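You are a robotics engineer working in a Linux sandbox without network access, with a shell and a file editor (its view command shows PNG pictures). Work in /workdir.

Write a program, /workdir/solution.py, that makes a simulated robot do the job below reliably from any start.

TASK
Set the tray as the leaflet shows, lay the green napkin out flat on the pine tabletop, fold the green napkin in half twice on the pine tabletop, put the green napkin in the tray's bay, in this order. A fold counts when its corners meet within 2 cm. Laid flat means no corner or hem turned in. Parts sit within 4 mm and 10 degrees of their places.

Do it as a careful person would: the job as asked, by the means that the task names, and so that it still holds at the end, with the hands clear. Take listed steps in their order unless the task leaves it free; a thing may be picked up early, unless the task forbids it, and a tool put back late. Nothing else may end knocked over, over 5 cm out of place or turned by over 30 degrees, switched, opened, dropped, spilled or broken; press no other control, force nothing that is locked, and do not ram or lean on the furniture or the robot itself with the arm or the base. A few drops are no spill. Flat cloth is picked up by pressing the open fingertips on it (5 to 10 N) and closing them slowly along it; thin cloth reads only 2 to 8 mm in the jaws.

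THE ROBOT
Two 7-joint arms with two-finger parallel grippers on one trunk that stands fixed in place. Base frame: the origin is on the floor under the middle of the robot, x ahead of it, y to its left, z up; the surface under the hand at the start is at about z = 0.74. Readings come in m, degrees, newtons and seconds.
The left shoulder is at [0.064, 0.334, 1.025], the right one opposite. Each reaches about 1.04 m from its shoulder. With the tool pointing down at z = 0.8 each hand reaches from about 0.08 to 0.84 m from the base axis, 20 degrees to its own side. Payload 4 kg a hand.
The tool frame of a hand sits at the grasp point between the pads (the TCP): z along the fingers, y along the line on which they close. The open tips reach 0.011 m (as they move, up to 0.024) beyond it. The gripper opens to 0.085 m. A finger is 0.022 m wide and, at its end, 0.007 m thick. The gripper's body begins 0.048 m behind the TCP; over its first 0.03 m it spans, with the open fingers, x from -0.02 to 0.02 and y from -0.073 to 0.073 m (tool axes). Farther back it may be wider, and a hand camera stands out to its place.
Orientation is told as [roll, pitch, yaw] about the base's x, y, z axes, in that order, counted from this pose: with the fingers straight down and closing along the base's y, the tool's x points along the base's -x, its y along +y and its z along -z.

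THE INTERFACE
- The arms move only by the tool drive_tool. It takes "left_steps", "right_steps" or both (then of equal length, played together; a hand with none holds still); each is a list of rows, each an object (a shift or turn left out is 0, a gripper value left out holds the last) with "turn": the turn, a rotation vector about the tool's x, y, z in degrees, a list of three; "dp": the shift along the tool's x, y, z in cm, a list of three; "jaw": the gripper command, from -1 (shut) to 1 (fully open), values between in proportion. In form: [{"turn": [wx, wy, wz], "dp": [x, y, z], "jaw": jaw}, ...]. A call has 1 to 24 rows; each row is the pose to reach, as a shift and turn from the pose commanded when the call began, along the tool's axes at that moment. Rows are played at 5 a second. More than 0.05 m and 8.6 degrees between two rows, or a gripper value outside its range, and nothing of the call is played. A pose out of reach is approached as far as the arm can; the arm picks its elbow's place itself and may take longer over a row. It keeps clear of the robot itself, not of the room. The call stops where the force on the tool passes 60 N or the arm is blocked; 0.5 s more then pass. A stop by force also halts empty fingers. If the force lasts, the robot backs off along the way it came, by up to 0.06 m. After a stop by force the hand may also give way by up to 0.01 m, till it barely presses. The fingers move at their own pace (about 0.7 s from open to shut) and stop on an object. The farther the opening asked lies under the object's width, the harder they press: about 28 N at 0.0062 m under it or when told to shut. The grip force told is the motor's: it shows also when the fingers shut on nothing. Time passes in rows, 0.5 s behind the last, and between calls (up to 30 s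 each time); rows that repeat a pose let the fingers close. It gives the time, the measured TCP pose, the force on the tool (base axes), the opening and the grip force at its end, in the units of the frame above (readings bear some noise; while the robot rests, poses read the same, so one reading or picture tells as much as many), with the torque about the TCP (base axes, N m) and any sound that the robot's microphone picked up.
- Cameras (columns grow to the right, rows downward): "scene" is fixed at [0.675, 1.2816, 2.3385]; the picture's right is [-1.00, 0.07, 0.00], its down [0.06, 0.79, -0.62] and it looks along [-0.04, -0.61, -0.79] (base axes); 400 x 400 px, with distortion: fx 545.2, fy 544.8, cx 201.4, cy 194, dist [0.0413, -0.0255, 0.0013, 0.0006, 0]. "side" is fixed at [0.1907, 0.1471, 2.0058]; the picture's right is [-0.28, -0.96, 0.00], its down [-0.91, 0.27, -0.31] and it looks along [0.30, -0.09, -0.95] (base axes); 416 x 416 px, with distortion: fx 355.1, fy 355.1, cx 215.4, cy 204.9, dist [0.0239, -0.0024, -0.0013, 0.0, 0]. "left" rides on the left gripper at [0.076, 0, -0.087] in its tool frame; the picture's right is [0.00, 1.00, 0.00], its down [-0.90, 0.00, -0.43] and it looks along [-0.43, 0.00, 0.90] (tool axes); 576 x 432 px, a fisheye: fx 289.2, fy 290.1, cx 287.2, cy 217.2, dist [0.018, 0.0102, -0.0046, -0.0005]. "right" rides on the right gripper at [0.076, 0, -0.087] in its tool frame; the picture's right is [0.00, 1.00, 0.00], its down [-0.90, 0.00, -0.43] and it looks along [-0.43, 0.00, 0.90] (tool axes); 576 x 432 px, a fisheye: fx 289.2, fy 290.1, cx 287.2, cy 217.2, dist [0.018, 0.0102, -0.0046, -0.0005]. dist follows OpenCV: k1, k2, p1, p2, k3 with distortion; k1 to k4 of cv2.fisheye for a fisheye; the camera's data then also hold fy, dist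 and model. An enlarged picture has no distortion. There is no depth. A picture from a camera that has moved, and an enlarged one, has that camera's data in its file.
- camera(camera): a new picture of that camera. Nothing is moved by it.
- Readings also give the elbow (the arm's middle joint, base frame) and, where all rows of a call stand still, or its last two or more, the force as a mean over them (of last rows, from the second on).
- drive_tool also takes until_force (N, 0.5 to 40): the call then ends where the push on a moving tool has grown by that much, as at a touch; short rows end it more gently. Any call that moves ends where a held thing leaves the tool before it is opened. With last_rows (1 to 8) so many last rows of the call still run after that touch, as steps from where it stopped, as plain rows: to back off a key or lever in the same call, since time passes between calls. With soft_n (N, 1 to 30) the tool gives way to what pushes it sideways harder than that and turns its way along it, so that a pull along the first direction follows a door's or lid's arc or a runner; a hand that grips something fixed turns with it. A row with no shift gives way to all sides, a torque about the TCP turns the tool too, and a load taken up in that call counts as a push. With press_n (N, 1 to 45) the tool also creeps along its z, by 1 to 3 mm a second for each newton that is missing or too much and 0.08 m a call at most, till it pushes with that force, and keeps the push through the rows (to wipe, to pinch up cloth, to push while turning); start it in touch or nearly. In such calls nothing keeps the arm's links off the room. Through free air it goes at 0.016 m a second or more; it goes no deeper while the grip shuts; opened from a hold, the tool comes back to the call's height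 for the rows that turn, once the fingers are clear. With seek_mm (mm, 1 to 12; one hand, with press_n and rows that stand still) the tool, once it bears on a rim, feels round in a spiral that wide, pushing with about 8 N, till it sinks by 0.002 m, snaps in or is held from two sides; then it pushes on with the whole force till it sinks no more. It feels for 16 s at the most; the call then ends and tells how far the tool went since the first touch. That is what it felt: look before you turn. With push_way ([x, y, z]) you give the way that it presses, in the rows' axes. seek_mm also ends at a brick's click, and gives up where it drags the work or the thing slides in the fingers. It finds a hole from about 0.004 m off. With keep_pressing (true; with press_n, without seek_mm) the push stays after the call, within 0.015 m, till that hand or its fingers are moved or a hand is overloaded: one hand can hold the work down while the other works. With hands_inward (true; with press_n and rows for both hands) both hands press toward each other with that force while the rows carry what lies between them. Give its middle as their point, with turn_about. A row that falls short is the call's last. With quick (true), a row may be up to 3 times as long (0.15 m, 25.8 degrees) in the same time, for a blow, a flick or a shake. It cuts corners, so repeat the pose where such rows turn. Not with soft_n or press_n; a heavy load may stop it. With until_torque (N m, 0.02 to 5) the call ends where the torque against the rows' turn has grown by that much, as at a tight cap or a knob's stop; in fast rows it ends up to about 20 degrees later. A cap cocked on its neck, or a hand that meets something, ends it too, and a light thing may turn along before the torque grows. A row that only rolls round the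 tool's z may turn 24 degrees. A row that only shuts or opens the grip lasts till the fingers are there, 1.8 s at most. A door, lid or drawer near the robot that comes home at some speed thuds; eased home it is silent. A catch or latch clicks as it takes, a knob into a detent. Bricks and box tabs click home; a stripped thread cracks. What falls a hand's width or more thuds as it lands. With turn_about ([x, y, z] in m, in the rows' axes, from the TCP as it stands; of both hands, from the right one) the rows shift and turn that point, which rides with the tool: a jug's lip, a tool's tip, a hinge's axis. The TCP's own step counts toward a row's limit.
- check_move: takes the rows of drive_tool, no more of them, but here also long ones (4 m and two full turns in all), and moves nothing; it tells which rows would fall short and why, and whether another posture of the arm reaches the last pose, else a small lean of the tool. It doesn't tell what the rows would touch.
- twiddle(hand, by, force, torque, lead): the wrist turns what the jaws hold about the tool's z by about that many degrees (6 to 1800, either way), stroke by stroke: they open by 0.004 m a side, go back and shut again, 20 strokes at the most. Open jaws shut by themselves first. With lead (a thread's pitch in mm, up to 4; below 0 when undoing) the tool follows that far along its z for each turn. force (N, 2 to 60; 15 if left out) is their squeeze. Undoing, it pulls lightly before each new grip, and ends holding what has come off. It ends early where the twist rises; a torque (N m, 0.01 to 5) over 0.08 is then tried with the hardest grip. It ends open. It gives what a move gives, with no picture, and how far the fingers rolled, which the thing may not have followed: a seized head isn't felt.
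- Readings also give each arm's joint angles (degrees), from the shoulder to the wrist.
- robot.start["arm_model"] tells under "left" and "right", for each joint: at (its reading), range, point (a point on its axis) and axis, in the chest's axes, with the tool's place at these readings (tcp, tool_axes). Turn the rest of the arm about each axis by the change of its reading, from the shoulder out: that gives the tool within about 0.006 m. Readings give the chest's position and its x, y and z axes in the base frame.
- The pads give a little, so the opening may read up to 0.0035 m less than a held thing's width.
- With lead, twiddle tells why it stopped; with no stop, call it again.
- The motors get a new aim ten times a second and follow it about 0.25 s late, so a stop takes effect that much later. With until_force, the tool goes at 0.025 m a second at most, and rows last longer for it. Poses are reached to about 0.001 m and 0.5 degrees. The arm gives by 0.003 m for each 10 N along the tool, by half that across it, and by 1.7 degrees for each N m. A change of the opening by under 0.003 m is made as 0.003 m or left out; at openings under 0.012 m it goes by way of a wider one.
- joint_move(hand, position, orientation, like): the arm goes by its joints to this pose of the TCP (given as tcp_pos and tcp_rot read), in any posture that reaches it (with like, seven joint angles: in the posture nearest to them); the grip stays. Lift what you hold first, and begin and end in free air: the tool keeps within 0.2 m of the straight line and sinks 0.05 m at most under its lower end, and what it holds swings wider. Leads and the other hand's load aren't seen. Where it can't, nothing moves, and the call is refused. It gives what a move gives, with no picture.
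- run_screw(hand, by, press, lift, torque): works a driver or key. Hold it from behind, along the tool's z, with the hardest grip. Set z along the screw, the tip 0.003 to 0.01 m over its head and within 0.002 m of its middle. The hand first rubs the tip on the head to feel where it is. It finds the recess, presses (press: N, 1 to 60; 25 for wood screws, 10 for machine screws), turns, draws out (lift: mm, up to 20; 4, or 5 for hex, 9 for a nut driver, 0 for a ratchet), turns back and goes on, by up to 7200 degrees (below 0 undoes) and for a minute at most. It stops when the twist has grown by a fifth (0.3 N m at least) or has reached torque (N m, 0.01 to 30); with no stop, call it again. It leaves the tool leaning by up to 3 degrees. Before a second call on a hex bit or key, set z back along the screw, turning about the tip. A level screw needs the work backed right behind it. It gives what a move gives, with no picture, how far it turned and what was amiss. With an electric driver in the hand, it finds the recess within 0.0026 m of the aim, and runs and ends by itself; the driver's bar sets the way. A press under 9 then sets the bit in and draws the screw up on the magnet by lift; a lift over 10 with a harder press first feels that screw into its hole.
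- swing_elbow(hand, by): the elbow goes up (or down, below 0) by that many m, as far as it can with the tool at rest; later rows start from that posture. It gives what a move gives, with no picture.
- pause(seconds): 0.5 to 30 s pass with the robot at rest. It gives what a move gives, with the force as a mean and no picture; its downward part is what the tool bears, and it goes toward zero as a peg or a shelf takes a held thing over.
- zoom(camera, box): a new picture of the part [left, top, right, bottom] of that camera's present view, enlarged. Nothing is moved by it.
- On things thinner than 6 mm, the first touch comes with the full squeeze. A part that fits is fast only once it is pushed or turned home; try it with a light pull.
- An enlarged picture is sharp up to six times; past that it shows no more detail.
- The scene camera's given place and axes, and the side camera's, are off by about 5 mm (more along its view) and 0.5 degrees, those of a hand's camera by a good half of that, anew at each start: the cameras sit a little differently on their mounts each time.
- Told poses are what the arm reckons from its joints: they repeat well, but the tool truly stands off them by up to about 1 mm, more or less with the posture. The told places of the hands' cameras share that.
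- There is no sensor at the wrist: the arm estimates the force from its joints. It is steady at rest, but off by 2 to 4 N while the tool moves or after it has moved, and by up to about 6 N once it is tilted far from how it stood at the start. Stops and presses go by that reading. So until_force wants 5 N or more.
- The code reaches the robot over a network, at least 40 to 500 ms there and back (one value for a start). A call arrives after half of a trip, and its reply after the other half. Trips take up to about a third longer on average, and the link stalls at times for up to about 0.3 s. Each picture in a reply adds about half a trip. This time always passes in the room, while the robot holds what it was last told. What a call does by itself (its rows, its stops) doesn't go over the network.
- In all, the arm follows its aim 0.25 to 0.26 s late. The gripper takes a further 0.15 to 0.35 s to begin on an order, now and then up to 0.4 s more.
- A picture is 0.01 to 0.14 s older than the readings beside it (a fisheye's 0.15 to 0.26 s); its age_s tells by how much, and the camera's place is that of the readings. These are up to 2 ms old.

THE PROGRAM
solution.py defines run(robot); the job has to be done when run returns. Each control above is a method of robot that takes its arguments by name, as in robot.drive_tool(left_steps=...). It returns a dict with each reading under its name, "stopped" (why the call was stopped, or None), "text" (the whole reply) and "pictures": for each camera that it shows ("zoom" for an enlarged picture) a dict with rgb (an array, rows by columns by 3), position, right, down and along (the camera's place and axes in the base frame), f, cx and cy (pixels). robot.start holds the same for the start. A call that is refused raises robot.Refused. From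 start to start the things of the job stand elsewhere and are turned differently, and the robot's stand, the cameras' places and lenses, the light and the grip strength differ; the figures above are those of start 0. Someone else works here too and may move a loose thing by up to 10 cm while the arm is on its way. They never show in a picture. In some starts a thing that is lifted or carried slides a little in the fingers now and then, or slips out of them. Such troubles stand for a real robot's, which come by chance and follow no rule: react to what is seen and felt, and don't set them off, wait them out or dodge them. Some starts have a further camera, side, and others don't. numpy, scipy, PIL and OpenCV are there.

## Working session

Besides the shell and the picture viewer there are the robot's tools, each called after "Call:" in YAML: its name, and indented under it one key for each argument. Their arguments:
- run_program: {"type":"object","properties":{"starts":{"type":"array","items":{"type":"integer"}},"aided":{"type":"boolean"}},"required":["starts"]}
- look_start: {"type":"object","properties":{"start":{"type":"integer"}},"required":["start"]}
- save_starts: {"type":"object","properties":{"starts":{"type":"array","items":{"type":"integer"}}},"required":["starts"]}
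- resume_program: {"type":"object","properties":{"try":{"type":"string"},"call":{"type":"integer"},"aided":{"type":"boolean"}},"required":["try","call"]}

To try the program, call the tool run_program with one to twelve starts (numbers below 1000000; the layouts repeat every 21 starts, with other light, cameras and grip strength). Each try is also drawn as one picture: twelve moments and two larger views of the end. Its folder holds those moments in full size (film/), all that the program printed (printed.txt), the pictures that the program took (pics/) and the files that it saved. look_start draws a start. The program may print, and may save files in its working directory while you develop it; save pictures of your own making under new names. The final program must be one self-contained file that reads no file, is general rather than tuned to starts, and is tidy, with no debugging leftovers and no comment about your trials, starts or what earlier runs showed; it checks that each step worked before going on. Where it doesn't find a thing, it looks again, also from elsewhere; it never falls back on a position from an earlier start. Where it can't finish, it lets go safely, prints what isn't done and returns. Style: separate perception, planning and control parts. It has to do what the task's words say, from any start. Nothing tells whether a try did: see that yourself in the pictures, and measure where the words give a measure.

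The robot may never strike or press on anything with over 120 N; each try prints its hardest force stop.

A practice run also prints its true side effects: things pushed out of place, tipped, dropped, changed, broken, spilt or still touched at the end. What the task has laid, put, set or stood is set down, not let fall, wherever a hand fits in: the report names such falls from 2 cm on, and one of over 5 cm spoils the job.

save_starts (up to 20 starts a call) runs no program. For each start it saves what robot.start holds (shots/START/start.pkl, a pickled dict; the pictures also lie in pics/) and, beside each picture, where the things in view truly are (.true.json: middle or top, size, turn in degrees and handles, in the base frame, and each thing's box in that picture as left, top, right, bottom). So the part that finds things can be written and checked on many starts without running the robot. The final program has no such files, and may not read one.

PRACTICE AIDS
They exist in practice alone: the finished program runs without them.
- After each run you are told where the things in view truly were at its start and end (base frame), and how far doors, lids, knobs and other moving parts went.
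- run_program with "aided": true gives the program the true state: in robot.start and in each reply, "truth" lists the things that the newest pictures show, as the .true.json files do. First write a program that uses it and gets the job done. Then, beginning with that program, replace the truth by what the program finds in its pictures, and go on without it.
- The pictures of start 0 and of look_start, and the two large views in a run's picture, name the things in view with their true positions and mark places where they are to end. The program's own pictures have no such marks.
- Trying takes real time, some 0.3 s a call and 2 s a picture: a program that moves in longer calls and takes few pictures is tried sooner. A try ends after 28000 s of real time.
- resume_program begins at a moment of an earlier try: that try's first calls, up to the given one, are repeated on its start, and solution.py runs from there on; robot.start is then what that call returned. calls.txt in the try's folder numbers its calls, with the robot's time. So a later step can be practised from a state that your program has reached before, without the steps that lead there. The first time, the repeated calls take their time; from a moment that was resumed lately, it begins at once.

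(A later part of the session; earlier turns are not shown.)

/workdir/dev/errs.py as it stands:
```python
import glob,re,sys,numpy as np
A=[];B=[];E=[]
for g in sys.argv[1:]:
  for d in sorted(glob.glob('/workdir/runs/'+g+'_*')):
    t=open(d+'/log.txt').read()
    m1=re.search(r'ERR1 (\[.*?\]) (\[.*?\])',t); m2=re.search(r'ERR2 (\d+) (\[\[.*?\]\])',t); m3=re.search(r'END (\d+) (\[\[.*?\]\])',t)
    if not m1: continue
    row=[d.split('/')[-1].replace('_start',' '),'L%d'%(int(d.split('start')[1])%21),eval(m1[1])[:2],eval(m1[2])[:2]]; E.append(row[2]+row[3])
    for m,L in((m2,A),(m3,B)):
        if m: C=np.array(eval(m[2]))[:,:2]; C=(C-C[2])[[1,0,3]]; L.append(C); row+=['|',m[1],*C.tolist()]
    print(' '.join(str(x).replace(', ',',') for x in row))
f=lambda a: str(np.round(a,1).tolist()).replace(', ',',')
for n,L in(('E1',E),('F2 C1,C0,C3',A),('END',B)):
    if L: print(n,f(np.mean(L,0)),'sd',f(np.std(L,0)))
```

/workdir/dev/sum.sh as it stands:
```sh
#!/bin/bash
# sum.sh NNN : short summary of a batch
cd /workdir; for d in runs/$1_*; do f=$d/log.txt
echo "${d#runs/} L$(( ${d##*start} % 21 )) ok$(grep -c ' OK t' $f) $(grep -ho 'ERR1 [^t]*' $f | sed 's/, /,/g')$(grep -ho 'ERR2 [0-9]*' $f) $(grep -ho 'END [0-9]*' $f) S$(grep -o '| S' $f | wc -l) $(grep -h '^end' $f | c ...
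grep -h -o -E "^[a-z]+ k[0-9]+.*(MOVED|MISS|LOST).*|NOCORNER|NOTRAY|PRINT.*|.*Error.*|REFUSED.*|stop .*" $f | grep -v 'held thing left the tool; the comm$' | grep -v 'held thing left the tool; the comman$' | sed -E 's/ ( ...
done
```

Call:
run_program:
  starts: [2268,2269,2270,2271,2272,2274,2275,2276,2278,2280,2282,2284]
  aided: true

```text
start 2268: the program ran to its end; ended at 408 s after 193 calls; force stops 0; side effects: none; picture: runs/051_start2268/film.png
truly, at the start (base frame, m): copper cup middle [0.554, -0.364, 0.76], turned -65.0 degrees; copper cup middle [0.787, -0.336, 0.76], turned 67.0 degrees; salt shaker middle [0.378, -0.365, 0.769], turned -26.0 degrees; pepper shaker middle [0.375, -0.511, 0.769], turned -60.0 degrees; mini white pumpkin middle [0.466, -0.447, 0.76], turned -93.0 degrees; mini orange pumpkin middle [0.437, -0.367, 0.761], turned -81.0 degrees; thanks card middle [0.695, -0.387, 0.776], turned -85.0 degrees; votive candle middle [0.483, -0.529, 0.774], turned 29.0 degrees; votive candle middle [0.536, -0.445, 0.774], turned 42.0 degrees; green napkin middle [0.523, 0.171, 0.74], its own corners [[0.335, 0.346, 0.741], [0.351, -0.007, 0.741], [0.702, 0.003, 0.741], [0.686, 0.355, 0.741]], 100% lying open; pine tabletop top [0.64, 0.0, 0.74], turned -90.0 degrees; tray's bay top [0.484, -0.17, 0.748], turned -90.0 degrees; card block middle [0.695, -0.387, 0.748], turned -85.0 degrees; guest tray middle [0.545, -0.17, 0.753], turned -90.0 degrees
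truly, at the end (base frame, m): copper cup middle [0.684, -0.096, 0.776], turned -76.0 degrees; copper cup middle [0.684, -0.244, 0.776], turned 57.0 degrees; salt shaker middle [0.378, -0.365, 0.769], turned -26.0 degrees; pepper shaker middle [0.375, -0.511, 0.769], turned -60.0 degrees; mini white pumpkin middle [0.466, -0.447, 0.76], turned -93.0 degrees; mini orange pumpkin middle [0.437, -0.367, 0.761], turned -81.0 degrees; thanks card middle [0.694, -0.378, 0.782], turned -85.0 degrees; votive candle middle [0.683, -0.097, 0.794], turned 28.0 degrees; votive candle middle [0.684, -0.244, 0.794], turned 42.0 degrees; green napkin middle [0.523, 0.171, 0.74], its own corners [[0.335, 0.346, 0.741], [0.351, -0.007, 0.741], [0.702, 0.003, 0.741], [0.686, 0.355, 0.741]], 100% lying open; pine tabletop top [0.64, 0.0, 0.74], turned -90.0 degrees; tray's bay top [0.484, -0.17, 0.748], turned -90.0 degrees

start 2269: the program ran to its end; ended at 769 s after 333 calls; force stops 0; side effects: none; picture: runs/051_start2269/film.png
truly, at the start (base frame, m): copper cup middle [0.538, -0.326, 0.76], turned -163.0 degrees; copper cup middle [0.67, -0.309, 0.76], turned -92.0 degrees; salt shaker middle [0.78, -0.417, 0.769], turned 62.0 degrees; pepper shaker middle [0.64, -0.226, 0.769], turned -43.0 degrees; mini white pumpkin middle [0.563, -0.245, 0.76], turned 74.0 degrees; mini orange pumpkin middle [0.453, -0.255, 0.761], turned -104.0 degrees; thanks card middle [0.784, -0.289, 0.776], turned -87.0 degrees; votive candle middle [0.454, -0.333, 0.774], turned 83.0 degrees; votive candle middle [0.469, -0.428, 0.774], turned 79.0 degrees; green napkin middle [0.61, 0.215, 0.741], its own corners [[0.467, 0.428, 0.741], [0.403, 0.08, 0.741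], [0.747, 0.048, 0.781], [0.81, 0.354, 0.744]], 100% lying open; pine tabletop top [0.69, 0.1, 0.74], turned -90.0 degrees; tray's bay top [0.534, -0.07, 0.748], turned -90.0 degrees; guest tray middle [0.595, -0.07, 0.753], turned -90.0 degrees; tray leaflet middle [0.895, 0.105, 0.873], turned -90.0 degrees; card block middle [0.784, -0.289, 0.748], turned -87.0 degrees
truly, at the end (base frame, m): copper cup middle [0.733, 0.004, 0.776], turned -172.0 degrees; copper cup middle [0.733, -0.144, 0.776], turned -92.0 degrees; salt shaker middle [0.676, 0.01, 0.785], turned 62.0 degrees; pepper shaker middle [0.676, -0.151, 0.785], turned -43.0 degrees; mini white pumpkin middle [0.675, -0.044, 0.776], turned -90.0 degrees; mini orange pumpkin middle [0.674, -0.097, 0.777], turned -90.0 degrees; thanks card middle [0.737, -0.07, 0.786], turned -90.0 degrees; votive candle middle [0.733, 0.003, 0.794], turned 53.0 degrees; votive candle middle [0.734, -0.144, 0.794], turned 69.0 degrees; green napkin middle [0.54, -0.067, 0.752], its own corners [[0.453, 0.01, 0.751], [0.456, 0.002, 0.75], [0.445, 0.005, 0.749], [0.452, 0.001, 0.752]], 26% lying open; pine tabletop top [0.69, 0.1, 0.74], turned -90.0 degrees; tray's bay top [0.534, -0.07, 0.748], turned -90.0 degrees; guest tray middle [0.595, -0.07, 0.753], turned -90.0 degrees; card block middle [0.784, -0.288, 0.748], turned -87.0 degrees; tray leaflet middle [0.895, 0.105, 0.873], turned -90.0 degrees

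start 2270: the program ran to its end; ended at 748 s after 352 calls; force stops 0; side effects: none; picture: runs/051_start2270/film.png
truly, at the start (base frame, m): copper cup middle [0.647, -0.184, 0.76], turned 45.0 degrees; copper cup middle [0.679, -0.368, 0.76], turned 62.0 degrees; salt shaker middle [0.57, -0.277, 0.769], turned -19.0 degrees; pepper shaker middle [0.683, -0.275, 0.769], turned 87.0 degrees; mini white pumpkin middle [0.494, -0.308, 0.76], turned -145.0 degrees; mini orange pumpkin middle [0.513, -0.183, 0.761], turned -105.0 degrees; thanks card middle [0.868, -0.248, 0.776], turned -101.0 degrees; votive candle middle [0.728, -0.221, 0.774], turned -90.0 degrees; votive candle middle [0.491, -0.39, 0.774], turned -114.0 degrees; green napkin middle [0.645, 0.318, 0.74], its own corners [[0.477, 0.512, 0.741], [0.455, 0.16, 0.741], [0.805, 0.132, 0.741], [0.827, 0.484, 0.741]], 100% lying open; pine tabletop top [0.74, 0.15, 0.74], turned -90.0 degrees; tray's bay top [0.584, -0.02, 0.748], turned -90.0 degrees; guest tray middle [0.645, -0.02, 0.753], turned -90.0 degrees
truly, at the end (base frame, m): copper cup middle [0.783, 0.053, 0.776], turned 6.0 degrees; copper cup middle [0.783, -0.094, 0.776], turned 61.0 degrees; salt shaker middle [0.725, 0.061, 0.785], turned -28.0 degrees; pepper shaker middle [0.725, -0.1, 0.785], turned 86.0 degrees; mini white pumpkin middle [0.724, 0.009, 0.776], turned -90.0 degrees; mini orange pumpkin middle [0.726, -0.046, 0.777], turned -90.0 degrees; thanks card middle [0.787, -0.02, 0.786], turned -90.0 degrees; votive candle middle [0.783, -0.094, 0.794], turned -90.0 degrees; votive candle middle [0.783, 0.053, 0.794], turned -33.0 degrees; green napkin middle [0.59, -0.018, 0.751],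 its own corners [[0.499, 0.056, 0.75], [0.513, 0.059, 0.75], [0.498, 0.057, 0.749], [0.497, 0.052, 0.752]], 27% lying open; pine tabletop top [0.74, 0.15, 0.74], turned -90.0 degrees; tray's bay top [0.584, -0.02, 0.748], turned -90.0 degrees; guest tray middle [0.645, -0.02, 0.753], turned -90.0 degrees; card block middle [0.868, -0.248, 0.748], turned -101.0 degrees; tray leaflet middle [0.949, 0.1, 0.873], turned -90.0 degrees

start 2271: the program ran to its end; ended at 653 s after 340 calls; force stops 0; side effects: none; picture: runs/051_start2271/film.png
truly, at the start (base frame, m): copper cup middle [0.64, -0.374, 0.76], turned 73.0 degrees; copper cup middle [0.725, -0.388, 0.76], turned -166.0 degrees; salt shaker middle [0.552, -0.313, 0.769], turned 109.0 degrees; pepper shaker middle [0.511, -0.373, 0.769], turned -161.0 degrees; mini white pumpkin middle [0.642, -0.237, 0.76], turned 88.0 degrees; mini orange pumpkin middle [0.547, -0.222, 0.761], turned -93.0 degrees; thanks card middle [0.737, -0.262, 0.776], turned -110.0 degrees; votive candle middle [0.476, -0.278, 0.774], turned -119.0 degrees; votive candle middle [0.967, -0.247, 0.774], turned -9.0 degrees; green napkin middle [0.589, 0.268, 0.74], its own corners [[0.392, 0.416, 0.713], [0.443, 0.069, 0.741], [0.789, 0.125, 0.741], [0.726, 0.473, 0.741]], 100% lying open; pine tabletop top [0.74, 0.1, 0.74], turned -90.0 degrees; tray's bay top [0.584, -0.07, 0.748], turned -90.0 degrees; guest tray middle [0.645, -0.07, 0.753], turned -90.0 degrees; card block middle [0.737, -0.262, 0.748], turned -110.0 degrees
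truly, at the end (base frame, m): copper cup middle [0.783, 0.003, 0.776], turned 73.0 degrees; copper cup middle [0.783, -0.145, 0.776], turned -167.0 degrees; salt shaker middle [0.725, 0.011, 0.785], turned 99.0 degrees; pepper shaker middle [0.725, -0.151, 0.785], turned -162.0 degrees; mini white pumpkin middle [0.724, -0.046, 0.776], turned -90.0 degrees; mini orange pumpkin middle [0.724, -0.097, 0.777], turned -89.0 degrees; thanks card middle [0.787, -0.071, 0.786], turned -90.0 degrees; votive candle middle [0.783, 0.003, 0.794], turned -149.0 degrees; votive candle middle [0.784, -0.145, 0.794], turned -19.0 degrees; green napkin middle [0.588, -0.061, 0.755], its own corners [[0.494, 0.01, 0.751], [0.507, 0.003, 0.75], [0.492, 0.006, 0.75], [0.504, 0.012, 0.752]], 26% lying open; pine tabletop top [0.74, 0.1, 0.74], turned -90.0 degrees; tray's bay top [0.584, -0.07, 0.748], turned -90.0 degrees; guest tray middle [0.645, -0.07, 0.753], turned -90.0 degrees; card block middle [0.738, -0.261, 0.748], turned -110.0 degrees; tray leaflet middle [0.943, 0.053, 0.873], turned -89.0 degrees

start 2272: the program ran to its end; ended at 608 s after 327 calls; force stops 0; side effects: none; picture: runs/051_start2272/film.png
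truly, at the start (base frame, m): copper cup middle [0.613, -0.301, 0.76], turned -59.0 degrees; copper cup middle [0.857, -0.32, 0.76], turned -33.0 degrees; salt shaker middle [0.444, -0.464, 0.769], turned 171.0 degrees; pepper shaker middle [0.366, -0.33, 0.769], turned 50.0 degrees; mini white pumpkin middle [0.547, -0.476, 0.76], turned -44.0 degrees; mini orange pumpkin middle [0.486, -0.309, 0.761], turned -113.0 degrees; thanks card middle [0.756, -0.336, 0.776], turned -69.0 degrees; votive candle middle [0.707, -0.45, 0.774], turned -124.0 degrees; votive candle middle [0.622, -0.435, 0.774], turned -94.0 degrees; green napkin middle [0.51, 0.252, 0.74], its own corners [[0.333, 0.439, 0.741], [0.328, 0.085, 0.741], [0.678, 0.073, 0.741], [0.684, 0.426, 0.741]], 100% lying open; pine tabletop top [0.64, 0.05, 0.74], turned -90.0 degrees; tray's bay top [0.484, -0.12, 0.748], turned -90.0 degrees; guest tray middle [0.545, -0.12, 0.753], turned -90.0 degrees; card block middle [0.756, -0.336, 0.748], turned -69.0 degrees
truly, at the end (base frame, m): copper cup middle [0.683, -0.047, 0.776], turned -59.0 degrees; copper cup middle [0.683, -0.194, 0.776], turned -34.0 degrees; salt shaker middle [0.624, -0.039, 0.785], turned 162.0 degrees; pepper shaker middle [0.625, -0.201, 0.785], turned 50.0 degrees; mini white pumpkin middle [0.625, -0.093, 0.776], turned -89.0 degrees; mini orange pumpkin middle [0.625, -0.147, 0.777], turned -90.0 degrees; thanks card middle [0.687, -0.121, 0.786], turned -90.0 degrees; votive candle middle [0.684, -0.194, 0.794], turned -124.0 degrees; votive candle middle [0.683, -0.047, 0.794], turned -94.0 degrees; green napkin middle [0.489, -0.117, 0.754], its own corners [[0.402, -0.042, 0.752], [0.41, -0.051, 0.75], [0.398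, -0.046, 0.75], [0.407, -0.046, 0.753]], 26% lying open; pine tabletop top [0.64, 0.05, 0.74], turned -90.0 degrees; tray's bay top [0.484, -0.12, 0.748], turned -90.0 degrees; guest tray middle [0.545, -0.12, 0.753], turned -90.0 degrees; tray leaflet middle [0.841, 0.002, 0.873], turned -91.0 degrees; card block middle [0.756, -0.336, 0.748], turned -69.0 degrees

start 2274: the program ran to its end; ended at 741 s after 334 calls; force stops 0; side effects: none; picture: runs/051_start2274/film.png
truly, at the start (base frame, m): copper cup middle [0.66, -0.411, 0.76], turned -131.0 degrees; copper cup middle [0.553, -0.497, 0.76], turned 47.0 degrees; salt shaker middle [0.793, -0.544, 0.769], turned 108.0 degrees; pepper shaker middle [0.464, -0.417, 0.769], turned -148.0 degrees; mini white pumpkin middle [0.59, -0.368, 0.76], turned -173.0 degrees; mini orange pumpkin middle [0.424, -0.343, 0.761], turned -82.0 degrees; thanks card middle [0.772, -0.424, 0.776], turned -93.0 degrees; votive candle middle [0.665, -0.321, 0.774], turned 179.0 degrees; votive candle middle [0.652, -0.487, 0.774], turned 19.0 degrees; green napkin middle [0.556, 0.203, 0.74], its own corners [[0.462, 0.442, 0.741], [0.347, 0.117, 0.703], [0.645, -0.026, 0.741], [0.782, 0.299, 0.741]], 100% lying open; pine tabletop top [0.69, 0.0, 0.74], turned -90.0 degrees; tray's bay top [0.534, -0.17, 0.748], turned -90.0 degrees; card block middle [0.772, -0.424, 0.748], turned -93.0 degrees; guest tray middle [0.595, -0.17, 0.753], turned -90.0 degrees
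truly, at the end (base frame, m): copper cup middle [0.733, -0.244, 0.776], turned -152.0 degrees; copper cup middle [0.733, -0.097, 0.776], turned 98.0 degrees; salt shaker middle [0.674, -0.09, 0.785], turned 108.0 degrees; pepper shaker middle [0.675, -0.25, 0.785], turned -148.0 degrees; mini white pumpkin middle [0.675, -0.144, 0.776], turned -90.0 degrees; mini orange pumpkin middle [0.675, -0.197, 0.777], turned -90.0 degrees; thanks card middle [0.737, -0.171, 0.786], turned -90.0 degrees; votive candle middle [0.734, -0.244, 0.794], turned 179.0 degrees; votive candle middle [0.733, -0.097, 0.794], turned 19.0 degrees; green napkin middle [0.543, -0.166, 0.754], its own corners [[0.452, -0.097, 0.75], [0.466, -0.092, 0.75], [0.449, -0.093, 0.749], [0.458, -0.097, 0.752]], 26% lying open; pine tabletop top [0.69, 0.0, 0.74], turned -90.0 degrees; tray's bay top [0.534, -0.17, 0.748], turned -90.0 degrees; guest tray middle [0.595, -0.17, 0.753], turned -90.0 degrees; tray leaflet middle [0.899, -0.05, 0.873], turned -90.0 degrees

start 2275: the program ran to its end; ended at 734 s after 410 calls; force stops 0; side effects: none; picture: runs/051_start2275/film.png
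truly, at the start (base frame, m): copper cup middle [0.383, -0.336, 0.76], turned -115.0 degrees; copper cup middle [0.587, -0.254, 0.76], turned 168.0 degrees; salt shaker middle [0.516, -0.291, 0.769], turned 90.0 degrees; pepper shaker middle [0.454, -0.352, 0.769], turned -86.0 degrees; mini white pumpkin middle [0.367, -0.241, 0.76], turned 33.0 degrees; mini orange pumpkin middle [0.459, -0.267, 0.761], turned -92.0 degrees; thanks card middle [0.703, -0.28, 0.776], turned -91.0 degrees; votive candle middle [0.804, -0.21, 0.774], turned 124.0 degrees; votive candle middle [0.613, -0.352, 0.774], turned 24.0 degrees; green napkin middle [0.524, 0.246, 0.74], its own corners [[0.307, 0.384, 0.741], [0.387, 0.04, 0.748], [0.73, 0.113, 0.741], [0.65, 0.457, 0.741]], 100% lying open; pine tabletop top [0.64, 0.1, 0.74], turned -90.0 degrees; tray's bay top [0.484, -0.07, 0.748], turned -90.0 degrees; card block middle [0.703, -0.28, 0.748], turned -91.0 degrees; guest tray middle [0.545, -0.07, 0.753], turned -90.0 degrees
truly, at the end (base frame, m): copper cup middle [0.686, 0.004, 0.776], turned -5.0 degrees; copper cup middle [0.683, -0.143, 0.776], turned 165.0 degrees; salt shaker middle [0.628, 0.012, 0.785], turned 89.0 degrees; pepper shaker middle [0.625, -0.148, 0.785], turned -88.0 degrees; mini white pumpkin middle [0.627, -0.042, 0.776], turned -88.0 degrees; mini orange pumpkin middle [0.625, -0.095, 0.777], turned -92.0 degrees; thanks card middle [0.688, -0.07, 0.786], turned -91.0 degrees; votive candle middle [0.683, -0.143, 0.794], turned 146.0 degrees; votive candle middle [0.687, 0.004, 0.794], turned 23.0 degrees; green napkin middle [0.489, -0.062, 0.751], its own corners [[0.41, 0.018, 0.75], [0.404, 0.004, 0.751], [0.395, 0.009, 0.751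], [0.401, 0.005, 0.753]], 27% lying open; pine tabletop top [0.64, 0.1, 0.74], turned -90.0 degrees; tray's bay top [0.486, -0.065, 0.748], turned -91.0 degrees; guest tray middle [0.547, -0.066, 0.753], turned -91.0 degrees; card block middle [0.703, -0.28, 0.748], turned -91.0 degrees; tray leaflet middle [0.849, 0.05, 0.873], turned -90.0 degrees

start 2276: the program ran to its end; ended at 695 s after 341 calls; force stops 0; side effects: none; picture: runs/051_start2276/film.png
truly, at the start (base frame, m): copper cup middle [0.456, -0.463, 0.76], turned 3.0 degrees; copper cup middle [0.443, -0.585, 0.76], turned 118.0 degrees; salt shaker middle [0.392, -0.513, 0.769], turned -170.0 degrees; pepper shaker middle [0.395, -0.378, 0.769], turned 76.0 degrees; mini white pumpkin middle [0.674, -0.585, 0.76], turned -112.0 degrees; mini orange pumpkin middle [0.477, -0.396, 0.761], turned -92.0 degrees; thanks card middle [0.758, -0.47, 0.776], turned -112.0 degrees; votive candle middle [0.84, -0.532, 0.774], turned 131.0 degrees; votive candle middle [0.58, -0.418, 0.774], turned -136.0 degrees; green napkin middle [0.551, 0.112, 0.74], its own corners [[0.465, 0.354, 0.741], [0.347, 0.034, 0.695], [0.631, -0.104, 0.763], [0.778, 0.198, 0.741]], 100% lying open; pine tabletop top [0.69, -0.05, 0.74], turned -90.0 degrees; tray's bay top [0.534, -0.22, 0.748], turned -90.0 degrees; guest tray middle [0.595, -0.22, 0.753], turned -90.0 degrees; card block middle [0.758, -0.47, 0.748], turned -112.0 degrees
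truly, at the end (base frame, m): copper cup middle [0.733, -0.294, 0.776], turned 4.0 degrees; copper cup middle [0.733, -0.146, 0.776], turned 118.0 degrees; salt shaker middle [0.675, -0.14, 0.785], turned -168.0 degrees; pepper shaker middle [0.675, -0.301, 0.785], turned 77.0 degrees; mini white pumpkin middle [0.675, -0.193, 0.776], turned -90.0 degrees; mini orange pumpkin middle [0.674, -0.246, 0.777], turned -89.0 degrees; thanks card middle [0.737, -0.22, 0.786], turned -90.0 degrees; votive candle middle [0.734, -0.294, 0.794], turned 131.0 degrees; votive candle middle [0.733, -0.146, 0.794], turned -135.0 degrees; green napkin middle [0.531, -0.225, 0.752], its own corners [[0.447, -0.145, 0.751], [0.448, -0.157, 0.75], [0.433, -0.153, 0.75], [0.448, -0.153, 0.752]], 27% lying open; pine tabletop top [0.69, -0.05, 0.74], turned -90.0 degrees; tray's bay top [0.534, -0.22, 0.748], turned -90.0 degrees; guest tray middle [0.595, -0.22, 0.753], turned -90.0 degrees; tray leaflet middle [0.893, -0.151, 0.873], turned -90.0 degrees

start 2278: the program ran to its end; ended at 644 s after 334 calls; force stops 0; side effects: none; picture: runs/051_start2278/film.png
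truly, at the start (base frame, m): copper cup middle [0.397, -0.332, 0.76], turned 167.0 degrees; copper cup middle [0.792, -0.293, 0.76], turned 160.0 degrees; salt shaker middle [0.331, -0.376, 0.769], turned 50.0 degrees; pepper shaker middle [0.354, -0.221, 0.769], turned -115.0 degrees; mini white pumpkin middle [0.669, -0.36, 0.76], turned -26.0 degrees; mini orange pumpkin middle [0.487, -0.212, 0.761], turned -82.0 degrees; thanks card middle [0.692, -0.256, 0.776], turned -82.0 degrees; votive candle middle [0.567, -0.215, 0.774], turned -94.0 degrees; votive candle middle [0.424, -0.267, 0.774], turned -180.0 degrees; green napkin middle [0.455, 0.392, 0.74], its own corners [[0.33, 0.617, 0.741], [0.246, 0.276, 0.719], [0.573, 0.177, 0.741], [0.667, 0.518, 0.741]], 100% lying open; pine tabletop top [0.59, 0.15, 0.74], turned -90.0 degrees; tray's bay top [0.434, -0.02, 0.748], turned -90.0 degrees; guest tray middle [0.495, -0.02, 0.753], turned -90.0 degrees; tray leaflet middle [0.793, 0.101, 0.873], turned -91.0 degrees; card block middle [0.692, -0.256, 0.748], turned -82.0 degrees
truly, at the end (base frame, m): copper cup middle [0.633, 0.054, 0.776], turned 167.0 degrees; copper cup middle [0.634, -0.095, 0.776], turned 161.0 degrees; salt shaker middle [0.576, 0.06, 0.785], turned 55.0 degrees; pepper shaker middle [0.575, -0.1, 0.785], turned -116.0 degrees; mini white pumpkin middle [0.574, 0.006, 0.776], turned -90.0 degrees; mini orange pumpkin middle [0.574, -0.047, 0.777], turned -90.0 degrees; thanks card middle [0.637, -0.021, 0.786], turned -90.0 degrees; votive candle middle [0.634, -0.095, 0.794], turned -94.0 degrees; votive candle middle [0.634, 0.054, 0.794], turned -180.0 degrees; green napkin middle [0.446, 0.073, 0.766], its own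 corners [[0.483, 0.163, 0.741], [0.46, 0.163, 0.741], [0.502, 0.071, 0.78], [0.496, 0.027, 0.784]], 14% lying open; pine tabletop top [0.59, 0.15, 0.74], turned -90.0 degrees; tray's bay top [0.434, -0.02, 0.748], turned -90.0 degrees; guest tray middle [0.495, -0.02, 0.753], turned -90.0 degrees; tray leaflet middle [0.793, 0.101, 0.873], turned -91.0 degrees; card block middle [0.692, -0.256, 0.748], turned -82.0 degrees

start 2280: the program ran to its end; ended at 747 s after 336 calls; force stops 0; side effects: none; picture: runs/051_start2280/film.png
truly, at the start (base frame, m): copper cup middle [0.52, -0.454, 0.76], turned -143.0 degrees; copper cup middle [0.72, -0.371, 0.76], turned -10.0 degrees; salt shaker middle [0.535, -0.534, 0.769], turned 126.0 degrees; pepper shaker middle [0.333, -0.546, 0.769], turned -28.0 degrees; mini white pumpkin middle [0.335, -0.467, 0.76], turned 98.0 degrees; mini orange pumpkin middle [0.428, -0.431, 0.761], turned -106.0 degrees; thanks card middle [0.657, -0.466, 0.776], turned -91.0 degrees; votive candle middle [0.443, -0.577, 0.774], turned 81.0 degrees; votive candle middle [0.351, -0.399, 0.774], turned 75.0 degrees; green napkin middle [0.473, 0.18, 0.74], its own corners [[0.313, 0.381, 0.741], [0.277, 0.029, 0.741], [0.625, -0.012, 0.741], [0.661, 0.339, 0.741]], 100% lying open; pine tabletop top [0.59, -0.05, 0.74], turned -90.0 degrees; tray's bay top [0.434, -0.22, 0.748], turned -90.0 degrees; card block middle [0.657, -0.466, 0.748], turned -91.0 degrees; guest tray middle [0.495, -0.22, 0.753], turned -90.0 degrees
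truly, at the end (base frame, m): copper cup middle [0.633, -0.146, 0.776], turned -143.0 degrees; copper cup middle [0.633, -0.294, 0.776], turned -9.0 degrees; salt shaker middle [0.575, -0.14, 0.785], turned 127.0 degrees; pepper shaker middle [0.576, -0.301, 0.785], turned -29.0 degrees; mini white pumpkin middle [0.574, -0.194, 0.776], turned -93.0 degrees; mini orange pumpkin middle [0.575, -0.247, 0.777], turned -91.0 degrees; thanks card middle [0.637, -0.22, 0.786], turned -90.0 degrees; votive candle middle [0.633, -0.294, 0.794], turned 81.0 degrees; votive candle middle [0.634, -0.146, 0.794], turned 75.0 degrees; green napkin middle [0.44, -0.217, 0.752], its own corners [[0.35, -0.148, 0.752], [0.35, -0.152, 0.751], [0.344, -0.147, 0.75], [0.353, -0.155, 0.753]], 26% lying open; pine tabletop top [0.59, -0.05, 0.74], turned -90.0 degrees; tray's bay top [0.434, -0.22, 0.748], turned -90.0 degrees; guest tray middle [0.495, -0.22, 0.753], turned -90.0 degrees; tray leaflet middle [0.799, -0.1, 0.873], turned -90.0 degrees

start 2282: the program ran to its end; ended at 647 s after 328 calls; force stops 0; side effects: none; picture: runs/051_start2282/film.png
truly, at the start (base frame, m): copper cup middle [0.823, -0.339, 0.76], turned 17.0 degrees; copper cup middle [0.668, -0.323, 0.76], turned -154.0 degrees; salt shaker middle [0.458, -0.374, 0.769], turned 165.0 degrees; pepper shaker middle [0.538, -0.406, 0.769], turned 18.0 degrees; mini white pumpkin middle [0.583, -0.314, 0.76], turned -145.0 degrees; mini orange pumpkin middle [0.517, -0.301, 0.761], turned -81.0 degrees; thanks card middle [0.749, -0.302, 0.776], turned -96.0 degrees; votive candle middle [0.462, -0.507, 0.774], turned 23.0 degrees; votive candle middle [0.672, -0.415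, 0.774], turned 179.0 degrees; green napkin middle [0.616, 0.219, 0.74], its own corners [[0.488, 0.442, 0.741], [0.399, 0.1, 0.741], [0.737, 0.006, 0.741], [0.826, 0.347, 0.741]], 100% lying open; pine tabletop top [0.69, 0.05, 0.74], turned -90.0 degrees; tray's bay top [0.534, -0.12, 0.748], turned -90.0 degrees; guest tray middle [0.595, -0.12, 0.753], turned -90.0 degrees; card block middle [0.749, -0.302, 0.748], turned -96.0 degrees
truly, at the end (base frame, m): copper cup middle [0.733, -0.194, 0.776], turned 17.0 degrees; copper cup middle [0.733, -0.046, 0.776], turned -154.0 degrees; salt shaker middle [0.675, -0.039, 0.785], turned 146.0 degrees; pepper shaker middle [0.675, -0.201, 0.785], turned 17.0 degrees; mini white pumpkin middle [0.675, -0.093, 0.776], turned -89.0 degrees; mini orange pumpkin middle [0.674, -0.146, 0.777], turned -90.0 degrees; thanks card middle [0.737, -0.12, 0.786], turned -90.0 degrees; votive candle middle [0.733, -0.046, 0.794], turned 23.0 degrees; votive candle middle [0.733, -0.194, 0.794], turned 179.0 degrees; green napkin middle [0.529, -0.121, 0.752], its own corners [[0.443, -0.05, 0.751], [0.451, -0.049, 0.75], [0.44, -0.046, 0.749], [0.446, -0.053, 0.752]], 27% lying open; pine tabletop top [0.69, 0.05, 0.74], turned -90.0 degrees; tray's bay top [0.534, -0.12, 0.748], turned -90.0 degrees; guest tray middle [0.595, -0.12, 0.753], turned -90.0 degrees; card block middle [0.749, -0.302, 0.748], turned -96.0 degrees; tray leaflet middle [0.893, -0.025, 0.873], turned -91.0 degrees

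start 2284: the program ran to its end; ended at 633 s after 328 calls; force stops 0; side effects: none; picture: runs/051_start2284/film.png
truly, at the start (base frame, m): copper cup middle [0.711, -0.3, 0.76], turned -128.0 degrees; copper cup middle [0.347, -0.411, 0.76], turned -74.0 degrees; salt shaker middle [0.569, -0.274, 0.769], turned 119.0 degrees; pepper shaker middle [0.33, -0.316, 0.769], turned 64.0 degrees; mini white pumpkin middle [0.612, -0.423, 0.76], turned -25.0 degrees; mini orange pumpkin middle [0.409, -0.23, 0.761], turned -112.0 degrees; thanks card middle [0.646, -0.284, 0.776], turned -90.0 degrees; votive candle middle [0.466, -0.305, 0.774], turned 120.0 degrees; votive candle middle [0.454, -0.43, 0.774], turned 77.0 degrees; green napkin middle [0.483, 0.231, 0.741], its own corners [[0.34, 0.444, 0.741], [0.275, 0.097, 0.741], [0.617, 0.045, 0.77], [0.684, 0.372, 0.741]], 100% lying open; pine tabletop top [0.59, 0.1, 0.74], turned -90.0 degrees; tray's bay top [0.434, -0.07, 0.748], turned -90.0 degrees; card block middle [0.646, -0.284, 0.748], turned -90.0 degrees; guest tray middle [0.495, -0.07, 0.753], turned -90.0 degrees; tray leaflet middle [0.799, 0.05, 0.873], turned -90.0 degrees
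truly, at the end (base frame, m): copper cup middle [0.633, -0.144, 0.776], turned -129.0 degrees; copper cup middle [0.633, 0.004, 0.776], turned -74.0 degrees; salt shaker middle [0.575, 0.01, 0.785], turned 120.0 degrees; pepper shaker middle [0.576, -0.151, 0.785], turned 64.0 degrees; mini white pumpkin middle [0.575, -0.043, 0.776], turned -89.0 degrees; mini orange pumpkin middle [0.574, -0.097, 0.777], turned -90.0 degrees; thanks card middle [0.636, -0.07, 0.786], turned -90.0 degrees; votive candle middle [0.634, -0.143, 0.794], turned 120.0 degrees; votive candle middle [0.634, 0.004, 0.794], turned 78.0 degrees; green napkin middle [0.44, -0.07, 0.752], its own corners [[0.357, 0.006, 0.751], [0.356, -0.003, 0.751], [0.349, 0.005, 0.752], [0.352, -0.003, 0.754]], 26% lying open; pine tabletop top [0.59, 0.1, 0.74], turned -90.0 degrees; tray's bay top [0.434, -0.07, 0.748], turned -90.0 degrees; guest tray middle [0.495, -0.07, 0.753], turned -90.0 degrees; card block middle [0.645, -0.284, 0.748], turned -90.0 degrees; tray leaflet middle [0.799, 0.05, 0.873], turned -90.0 degrees
```

```bash
cd /workdir; dev/sum.sh 051; python dev/errs.py 051; echo; tail -5 runs/051_start2268/log.txt | cut -c1-1500; echo; tail -6 runs/051_start2278/log.txt | cut -c1-1500
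```

```text
051_start2268 L0 ok4   S0 408.1
     stop 108 carry thancar stopped in row 5 (right hand): the held thing left the tool; the comma
     thancar k26 g..0/-5  gap 0.058  h40/47/51 LOST at [125,-156,48] gap 0.01 [([150,-209,42],14)] T [0.0,-0.0] 0.1 seen 0.59 [0,-1] 2 set [-8,209,10,-5,'tilt',14] FAIL t227 n
     stop 153 look thancar stopped (right hand): the arm was blocked (upper arm on something outs [-14.  14.  -9.  90.   2.  76.   5.] [ 64. -40. -19. 135.  20.  75. -85.] [0.
     stop 155 look thancar stopped (right hand): the arm was blocked; the commanded pose is now t [-14.  14.  -9.  90.   2.  76.   5.] [ 63. -42. -27. 123.  15.  89. -85.] [0.
     stop 156 look thancar stopped in row 5 (right hand): the arm was blocked (upper arm on somet [-14.  14.  -9.  90.   2.  76.   5.] [ 70. -39. -15. 130.  18.  82. -75.] [0.
     stop 185 look thancar stopped in row 5 (right hand): the arm was blocked (forearm on somethi [-14.  14.  -9.  90.   2.  76.   5.] [ 98. -39.  -8. 131.  23.  90. -96.] [0.
     stop 191 look thancar stopped in row 1 (right hand): the arm was blocked (forearm on somethi [-14.  14.  -9.  90.   2.  76.   5.] [ 83. -38. -22. 123.  15.  94. -91.] [0.
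     PRINT Stopped because the right hand fell short of its goal: stopped in row 1 (right hand): the arm was blocked (forearm on something outside); the commanded pose is now 
051_start2269 L1 ok9 ERR1 [4,0,-1] [10,-3,-2] ERR2 9 END 11 S11 769.0
051_start2270 L2 ok9 ERR1 [-3,7,-1] [12,-2,-1] ERR2 15 END 18 S11 747.5
051_start2271 L3 ok9 ERR1 [-8,4,0] [15,-2,-2] ERR2 16 END 15 S10 652.8
051_start2272 L4 ok9 ERR1 [-2,1,0] [13,-5,-2] ERR2 13 END 13 S9 608.3
     saltsha k40 g..0/0 MOVED FAIL t292 n161
051_start2274 L6 ok9 ERR1 [-4,7,-1] [14,-1,-1] ERR2 18 END 17 S11 741.0
051_start2275 L7 ok9 ERR1 [7,3,-1] [3,-5,-1] ERR2 12 END 18 S12 734.2
     votican k26 g..20/20 MOVED FAIL t198 n108
     votican k28 g..20/20 MOVED gap 0.0355  h24/58/81 T [3.7,2.4] -0.1 aim [0.0,0.0] 0.0 1.0 [0,-3,2] z37.0 z37.3 T [0.0,0.3] -0.2 aim [0.0,0.0] 0.0 1.0 [-1,-3,0] z35.9 z35.6 
051_start2276 L8 ok9 ERR1 [0,-2,-1] [11,-2,-1] ERR2 12 END 16 S11 695.3
     coppcup k14 E62 g..0/0 MOVED FAIL t115 n51
051_start2278 L10 ok9 ERR1 [-3,6,-1] [3,-2,-2] ERR2 10  S9 643.8
     whitpum k30 g..0/-64 MOVED FAIL t244 n131
     stop 327 put_in_bay stopped in row 7 (right hand): the arm was blocked (forearm on somethi [ 34.  27.  55. 112. -57.  79. -44.] [ -14.   74. -106.  101. -108.  -65.   -1.
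     PRINT Stopped because the left hand fell short of its goal: stopped in row 7 (right hand): the arm was blocked (forearm on something outside); the commanded pose is now t
051_start2280 L12 ok9 ERR1 [2,1,-1] [1,-7,-2] ERR2 8 END 12 S10 747.1
     oranpum k35 g..0/16 MOVED FAIL t319 n145
051_start2282 L14 ok9 ERR1 [0,3,-1] [10,-5,-1] ERR2 12 END 11 S11 646.5
     stop 218 first_fold stopped in row 2 (right hand): the held thing left the tool; the comma
051_start2284 L16 ok9 ERR1 [2,2,-1] [9,-4,-1] ERR2 10 END 11 S10 633.4
051 2269 L1 [4,0] [10,-3] | 9 [-6,-7] [1,-2] [-2,-6] | 11 [12,-3] [9,6] [8,-4]
051 2270 L2 [-3,7] [12,-2] | 15 [-4,-12] [-1,3] [-2,0] | 18 [15,2] [1,-1] [-1,-5]
051 2271 L3 [-8,4] [15,-2] | 16 [-8,-10] [2,2] [3,-12] | 15 [15,-3] [2,4] [12,6]
051 2272 L4 [-2,1] [13,-5] | 13 [-10,-8] [1,-1] [-2,-8] | 13 [12,-5] [4,4] [9,0]
051 2274 L6 [-4,7] [14,-1] | 18 [-4,-14] [-6,5] [-3,-2] | 17 [17,1] [3,-4] [9,-4]
051 2275 L7 [7,3] [3,-5] | 12 [-9,-2] [1,-9] [-3,-5] | 18 [10,-5] [15,9] [6,-4]
051 2276 L8 [0,-2] [11,-2] | 12 [-11,-4] [1,-3] [-1,-8] | 16 [15,-4] [14,8] [15,0]
051 2278 L10 [-3,6] [3,-2] | 10 [-4,-2] [1,5] [1,-5]
051 2280 L12 [2,1] [1,-7] | 8 [-8,-2] [-3,-1] [-6,-5] | 12 [6,-6] [6,-1] [9,-9]
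051 2282 L14 [0,3] [10,-5] | 12 [-5,-9] [-4,3] [-6,-3] | 11 [11,-3] [3,-5] [6,-7]
051 2284 L16 [2,2] [9,-4] | 10 [-10,-3] [-2,-3] [-4,-4] | 11 [7,-8] [8,1] [3,-8]
E1 [-0.5,2.9,9.2,-3.5] sd [4.0,2.8,4.5,1.8]
F2 C1,C0,C3 [[-7.2,-6.6],[-0.8,-0.1],[-2.3,-5.3]] sd [[2.6,4.1],[2.5,4.0],[2.6,3.1]]
END [[12.0,-3.4],[6.5,2.1],[7.6,-3.5]] sd [[3.4,2.9],[4.7,4.6],[4.2,4.2]]

  stop 185 look thancar stopped in row 5 (right hand): the arm was blocked (forearm on somethi [-14.  14.  -9.  90.   2.  76.   5.] [ 98. -39.  -8. 131.  23.  90. -96.] [0.1558, 0.36, 1.4329] [0.1001, -0.5912, 1.3529] [0.4614, 0.3809, 1.0501] [0.1627, -0.2654, 1.0667]
  stop 191 look thancar stopped in row 1 (right hand): the arm was blocked (forearm on somethi [-14.  14.  -9.  90.   2.  76.   5.] [ 83. -38. -22. 123.  15.  94. -91.] [0.1558, 0.36, 1.4329] [0.0332, -0.5931, 1.3519] [0.4614, 0.3805, 1.0501] [0.1126, -0.2651, 1.0971]
thancar k30 E97 E42 search11 oranp7,salts10,thanc8,thanc8,whitp9,pepps10 E312 E346 TROUBLE the right hand fell short of its goal: stopped in row 5 (right hand): the arm was blocked (upper arm on something outside); the commanded pose is now the measured one thancar k47 E102 E170 E82 E83 E41 E391 E157 E196 TROUBLE the right hand fell short of its goal: stopped in row 5 (right hand): the arm was blocked (forearm on something outside); the commanded pose is now the measured one thancar k53 E161 E242 TROUBLE the right hand fell short of its goal: stopped in row 1 (right hand): the arm was blocked (forearm on something outside); the commanded pose is now the measured one
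PRINT Stopped because the right hand fell short of its goal: stopped in row 1 (right hand): the arm was blocked (forearm on something outside); the commanded pose is now the measured one. Not done: setting the tray, laying the napkin flat, the first fold, the second fold, putting the napkin in the bay.
end t 408.1 cpu 95 elbow y -0.5951

  stop 276 second_fold stopped in row 2 (left hand): the held thing left the tool; the comman
second_fold k62 | S [213, 417] -2.5 [346, 173] rag 10 ov [-39, -36] | S [161, 421] -1.0 [351, 175] rag 7 ov [14, 17] cnr -16 F -7 0 hem [2.2, 2.2]  cnr 244 J -130 -60 -74 E39 | S [158, 421] 3.0 [178, 179] rag 13 ov [-63, -74] ERR2 10 [[2, 5], [-3, -2], [1, 0], [2, -5]] t570 n301
  stop 327 put_in_bay stopped in row 7 (right hand): the arm was blocked (forearm on somethi [ 34.  27.  55. 112. -57.  79. -44.] [ -14.   74. -106.  101. -108.  -65.   -1.] [0.225, 0.227, 1.3979] [0.4481, -0.442, 1.1449] [0.4408, 0.1769, 0.9682] [0.438, 0.0513, 0.9698]
put_in_bay k68 | S [151, 423] -1.8 [178, 177] rag 10 ov [-65, -51] T [-0.0, -0.1] -0.1 | S [79, 431] 3.5 [176, 177] rag 14 ov [14, 14] cnr -14 F -4 -2 hem [2.9, 2.2]  TROUBLE the left hand fell short of its goal: stopped in row 7 (right hand): the arm was blocked (forearm on something outside); the commanded pose is now the measured one
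PRINT Stopped because the left hand fell short of its goal: stopped in row 7 (right hand): the arm was blocked (forearm on something outside); the commanded pose is now the measured one. Not done: putting the napkin in the bay.
end t 643.8 cpu 55 elbow y -0.4469
```

```bash
cd /workdir; python dev/errs.py 048 | tail -3; python dev/errs.py 049 | tail -3;  python dev/errs.py 050 | tail -15; echo; sed -n '1,20p' runs/051_start2268/log.txt | cut -c1-700
```

```text
E1 [-8.5,-1.0,-0.6,-6.2] sd [2.3,2.8,1.9,2.1]
F2 C1,C0,C3 [[-6.8,0.8],[6.8,5.1],[-0.2,-7.8]] sd [[1.4,2.3],[3.1,3.2],[4.2,3.6]]
END [[1.3,-6.1],[-0.3,7.4],[8.2,-1.5]] sd [[2.7,2.5],[1.4,2.5],[3.0,5.1]]
E1 [-4.7,0.6,6.1,-6.4] sd [4.0,1.6,3.0,0.9]
F2 C1,C0,C3 [[-6.8,-5.6],[-5.8,2.0],[-10.4,-7.2]] sd [[1.0,2.8],[10.7,3.0],[10.6,4.8]]
END [[9.5,-3.2],[3.0,-4.0],[8.3,-13.5]] sd [[3.8,1.6],[3.3,10.9],[2.2,14.6]]
050 2228 L2 [-1,-4] [6,-8] | 14 [-8,-6] [-1,6] [-8,-3] | 15 [7,-5] [-4,-2] [3,-14]
050 2231 L5 [-1,-1] [4,-13] | 16 [-15,-4] [-4,1] [-14,-2] | 17 [7,-10] [2,0] [7,-14]
050 2238 L12 [1,2] [8,-6] | 11 [-7,-8] [-6,2] [-6,-2] | 12 [12,0] [5,-1] [7,-6]
050 2242 L16 [-4,6] [5,-3] | 9 [-4,-6] [-5,3] [-7,-2] | 12 [7,-1] [3,-2] [7,-9]
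050 2247 L0 [1,-6] [-5,-14] | 15 [-14,4] [-3,3] [-14,2] | 20 [-3,-13] [-3,-2] [-2,-20]
050 2248 L1 [-4,-3] [5,-8] | 13 [-9,-3] [-1,7] [-12,-1] | 14 [5,-10] [-2,-3] [2,-14]
050 2250 L3 [1,-2] [4,-18] | 20 [-17,-4] [-4,-2] [-16,-3] | 22 [18,-11] [18,2] [15,-16]
050 2251 L4 [0,0] [3,-6] | 10 [-10,-1] [-2,2] [-7,-6] | 12 [4,-8] [2,0] [11,-5]
050 2255 L8 [-11,2] [15,-2] | 18 [-3,-15] [-7,2] [-7,-15] | 21 [21,1] [6,-6] [20,-7]
050 2261 L14 [1,-3] [5,-10] | 14 [-11,-5] [0,4] [-6,-3] | 11 [8,-6] [2,1] [5,-9]
E1 [-1.7,-0.9,5.0,-8.8] sd [3.6,3.3,4.6,4.8]
F2 C1,C0,C3 [[-9.8,-4.8],[-3.3,2.8],[-9.7,-3.5]] sd [[4.4,4.6],[2.2,2.4],[3.7,4.3]]
END [[8.6,-6.3],[2.9,-1.3],[7.5,-11.4]] sd [[6.6,4.7],[5.9,2.1],[6.1,4.7]]

start 2268 tray [544, -168] 0.1 leaf [206, -92] edges [-225, -429] [4, 0, -1, -9, 4, -2] [-3, 1, -2, 1, 3, -4]
E26 E77 E35 coppcup k7 search3 coppc8,thanc10,coppc9,votic10,votic10,oranp9,pepps10,salts10,whitp8 look 1.0 [-1, 1, 0] g20/0/-10  gap 0.0456  h24/46/50 T [-0.3, -1.0] -0.0 aim [-0.7, 0.2] 0.0 1.0 [-1, 1, 0] z-0.0 T [-0.3, 0.1] 0.2 seen 1.0 [1, 0] 0 set [-2, 1, 0] OK t99 n45
coppcup k14 look 0.96 [-1, 1, 0] g20/-10/-10  gap 0.0448  h24/43/50 T [-0.2, -0.1] 0.2 aim [-0.7, 0.3] 0.0 1.0 [-1, 1, 1] z-0.1 T [-0.0, 0.4] 0.1 seen 1.0 [1, 0] 0 set [-2, 1, 0] OK t129 n62
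votican k18 look 1.0 [0, 1, 0] g0/0/0  gap 0.0356  h24/42/80 T [0.3, -0.1] 0.0 aim [-0.6, 0.6] 0.0 0.96 [-2, 2, 0] z0.1 T [-0.2, -0.3] 0.2 seen 1.0 [1, 0] 0 set [-1, 2, 0] OK t168 n81
votican k22 look 1.0 [-1, 1, 0] g0/0/0  gap 0.0356  h24/46/81 T [0.3, 0.2] 0.1 aim [-0.8, 0.2] 0.0 0.87 [-1, 1, 0] z0.2 T [-0.3, 0.3] 0.1 seen 0.79 [1, 0] 0 set [-2, 1, 0] OK t200 n98
  stop 108 carry thancar stopped in row 5 (right hand): the held thing left the tool; the comma
thancar k26 look 1.0 [0, 1, 0, 0] g5/0/-5  gap 0.058  h40/47/51 LOST at [125, -156, 48] gap 0.01 [([150, -209, 42], 14)] T [0.0, -0.0] 0.1 seen 0.59 [0, -1] 2 set [-8, 209, 10, -5, 'tilt', 14] FAIL t227 n115
  stop 153 look thancar stopped (right hand): the arm was blocked (upper arm on something outs [-14.  14.  -9.  90.   2.  76.   5.] [ 64. -40. -19. 135.  20.  75. -85.] [0.1558, 0.36, 1.4329] [-0.054, -0.5789, 1.344] [0.4615, 0.3803, 1.0502] [0.173, -0.2552, 1.0504]
  stop 155 look thancar stopped (right hand): the arm was blocked; the commanded pose is now t [-14.  14.  -9.  90.   2.  76.   5.] [ 63. -42. -27. 123.  15.  89. -85.] [0.1558, 0.36, 1.4329] [-0.061, -0.5841, 1.338] [0.4614, 0.3805, 1.0502] [0.1219, -0.2545, 1.1015]
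  stop 156 look thancar stopped in row 5 (right hand): the arm was blocked (upper arm on somet [-14.  14.  -9.  90.   2.  76.   5.] [ 70. -39. -15. 130.  18.  82. -75.] [0.1558, 0.36, 1.4329] [-0.0231, -0.581, 1.3519] [0.4614, 0.3804, 1.0502] [0.1563, -0.2535, 1.0665]
  stop 185 look thancar stopped in row 5 (right hand): the arm was blocked (forearm on somethi [-14.  14.  -9.  90.   2.  76.   5.] [ 98. -39.  -8. 131.  23.  90. -96.] [0.1558, 0.36, 1.4329] [0.1001, -0.5912, 1.3529] [0.4614, 0.3809, 1.0501] [0.1627, -0.2654, 1.0667]
  stop 191 look thancar stopped in row 1 (right hand): the arm was blocked (forearm on somethi [-14.  14.  -9.  90.   2.  76.   5.] [ 83. -38. -22. 123.  15.  94. -91.] [0.1558, 0.36, 1.4329] [0.0332, -0.5931, 1.3519] [0.4614, 0.3805, 1.0501] [0.1126, -0.2651, 1.0971]
thancar k30 E97 E42 search11 oranp7,salts10,thanc8,thanc8,whitp9,pepps10 E312 E346 TROUBLE the right hand fell short of its goal: stopped in row 5 (right hand): the arm was blocked (upper arm on something outside); the commanded pose is now the measured one thancar k47 E102 E170 E82 E83 E41 E391 E157 E196 TROUBLE the right hand fell short of its goal: stopped in row 5 (right hand): the arm was blocked (forearm on something outside); the commanded pose is now the measured one thancar k53 E161 E242 TROUBLE the right hand fell short of its goal: stopped in row 1 (right hand): the arm was blocked (forearm on something outside); the commanded pose is now the measured one
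PRINT Stopped because the right hand fell short of its goal: stopped in row 1 (right hand): the arm was blocked (forearm on something outside); the commanded pose is now the measured one. Not done: setting the tray, laying the napkin flat, the first fold, the second fold, putting the napkin in the bay.
end t 408.1 cpu 95 elbow y -0.5951
```

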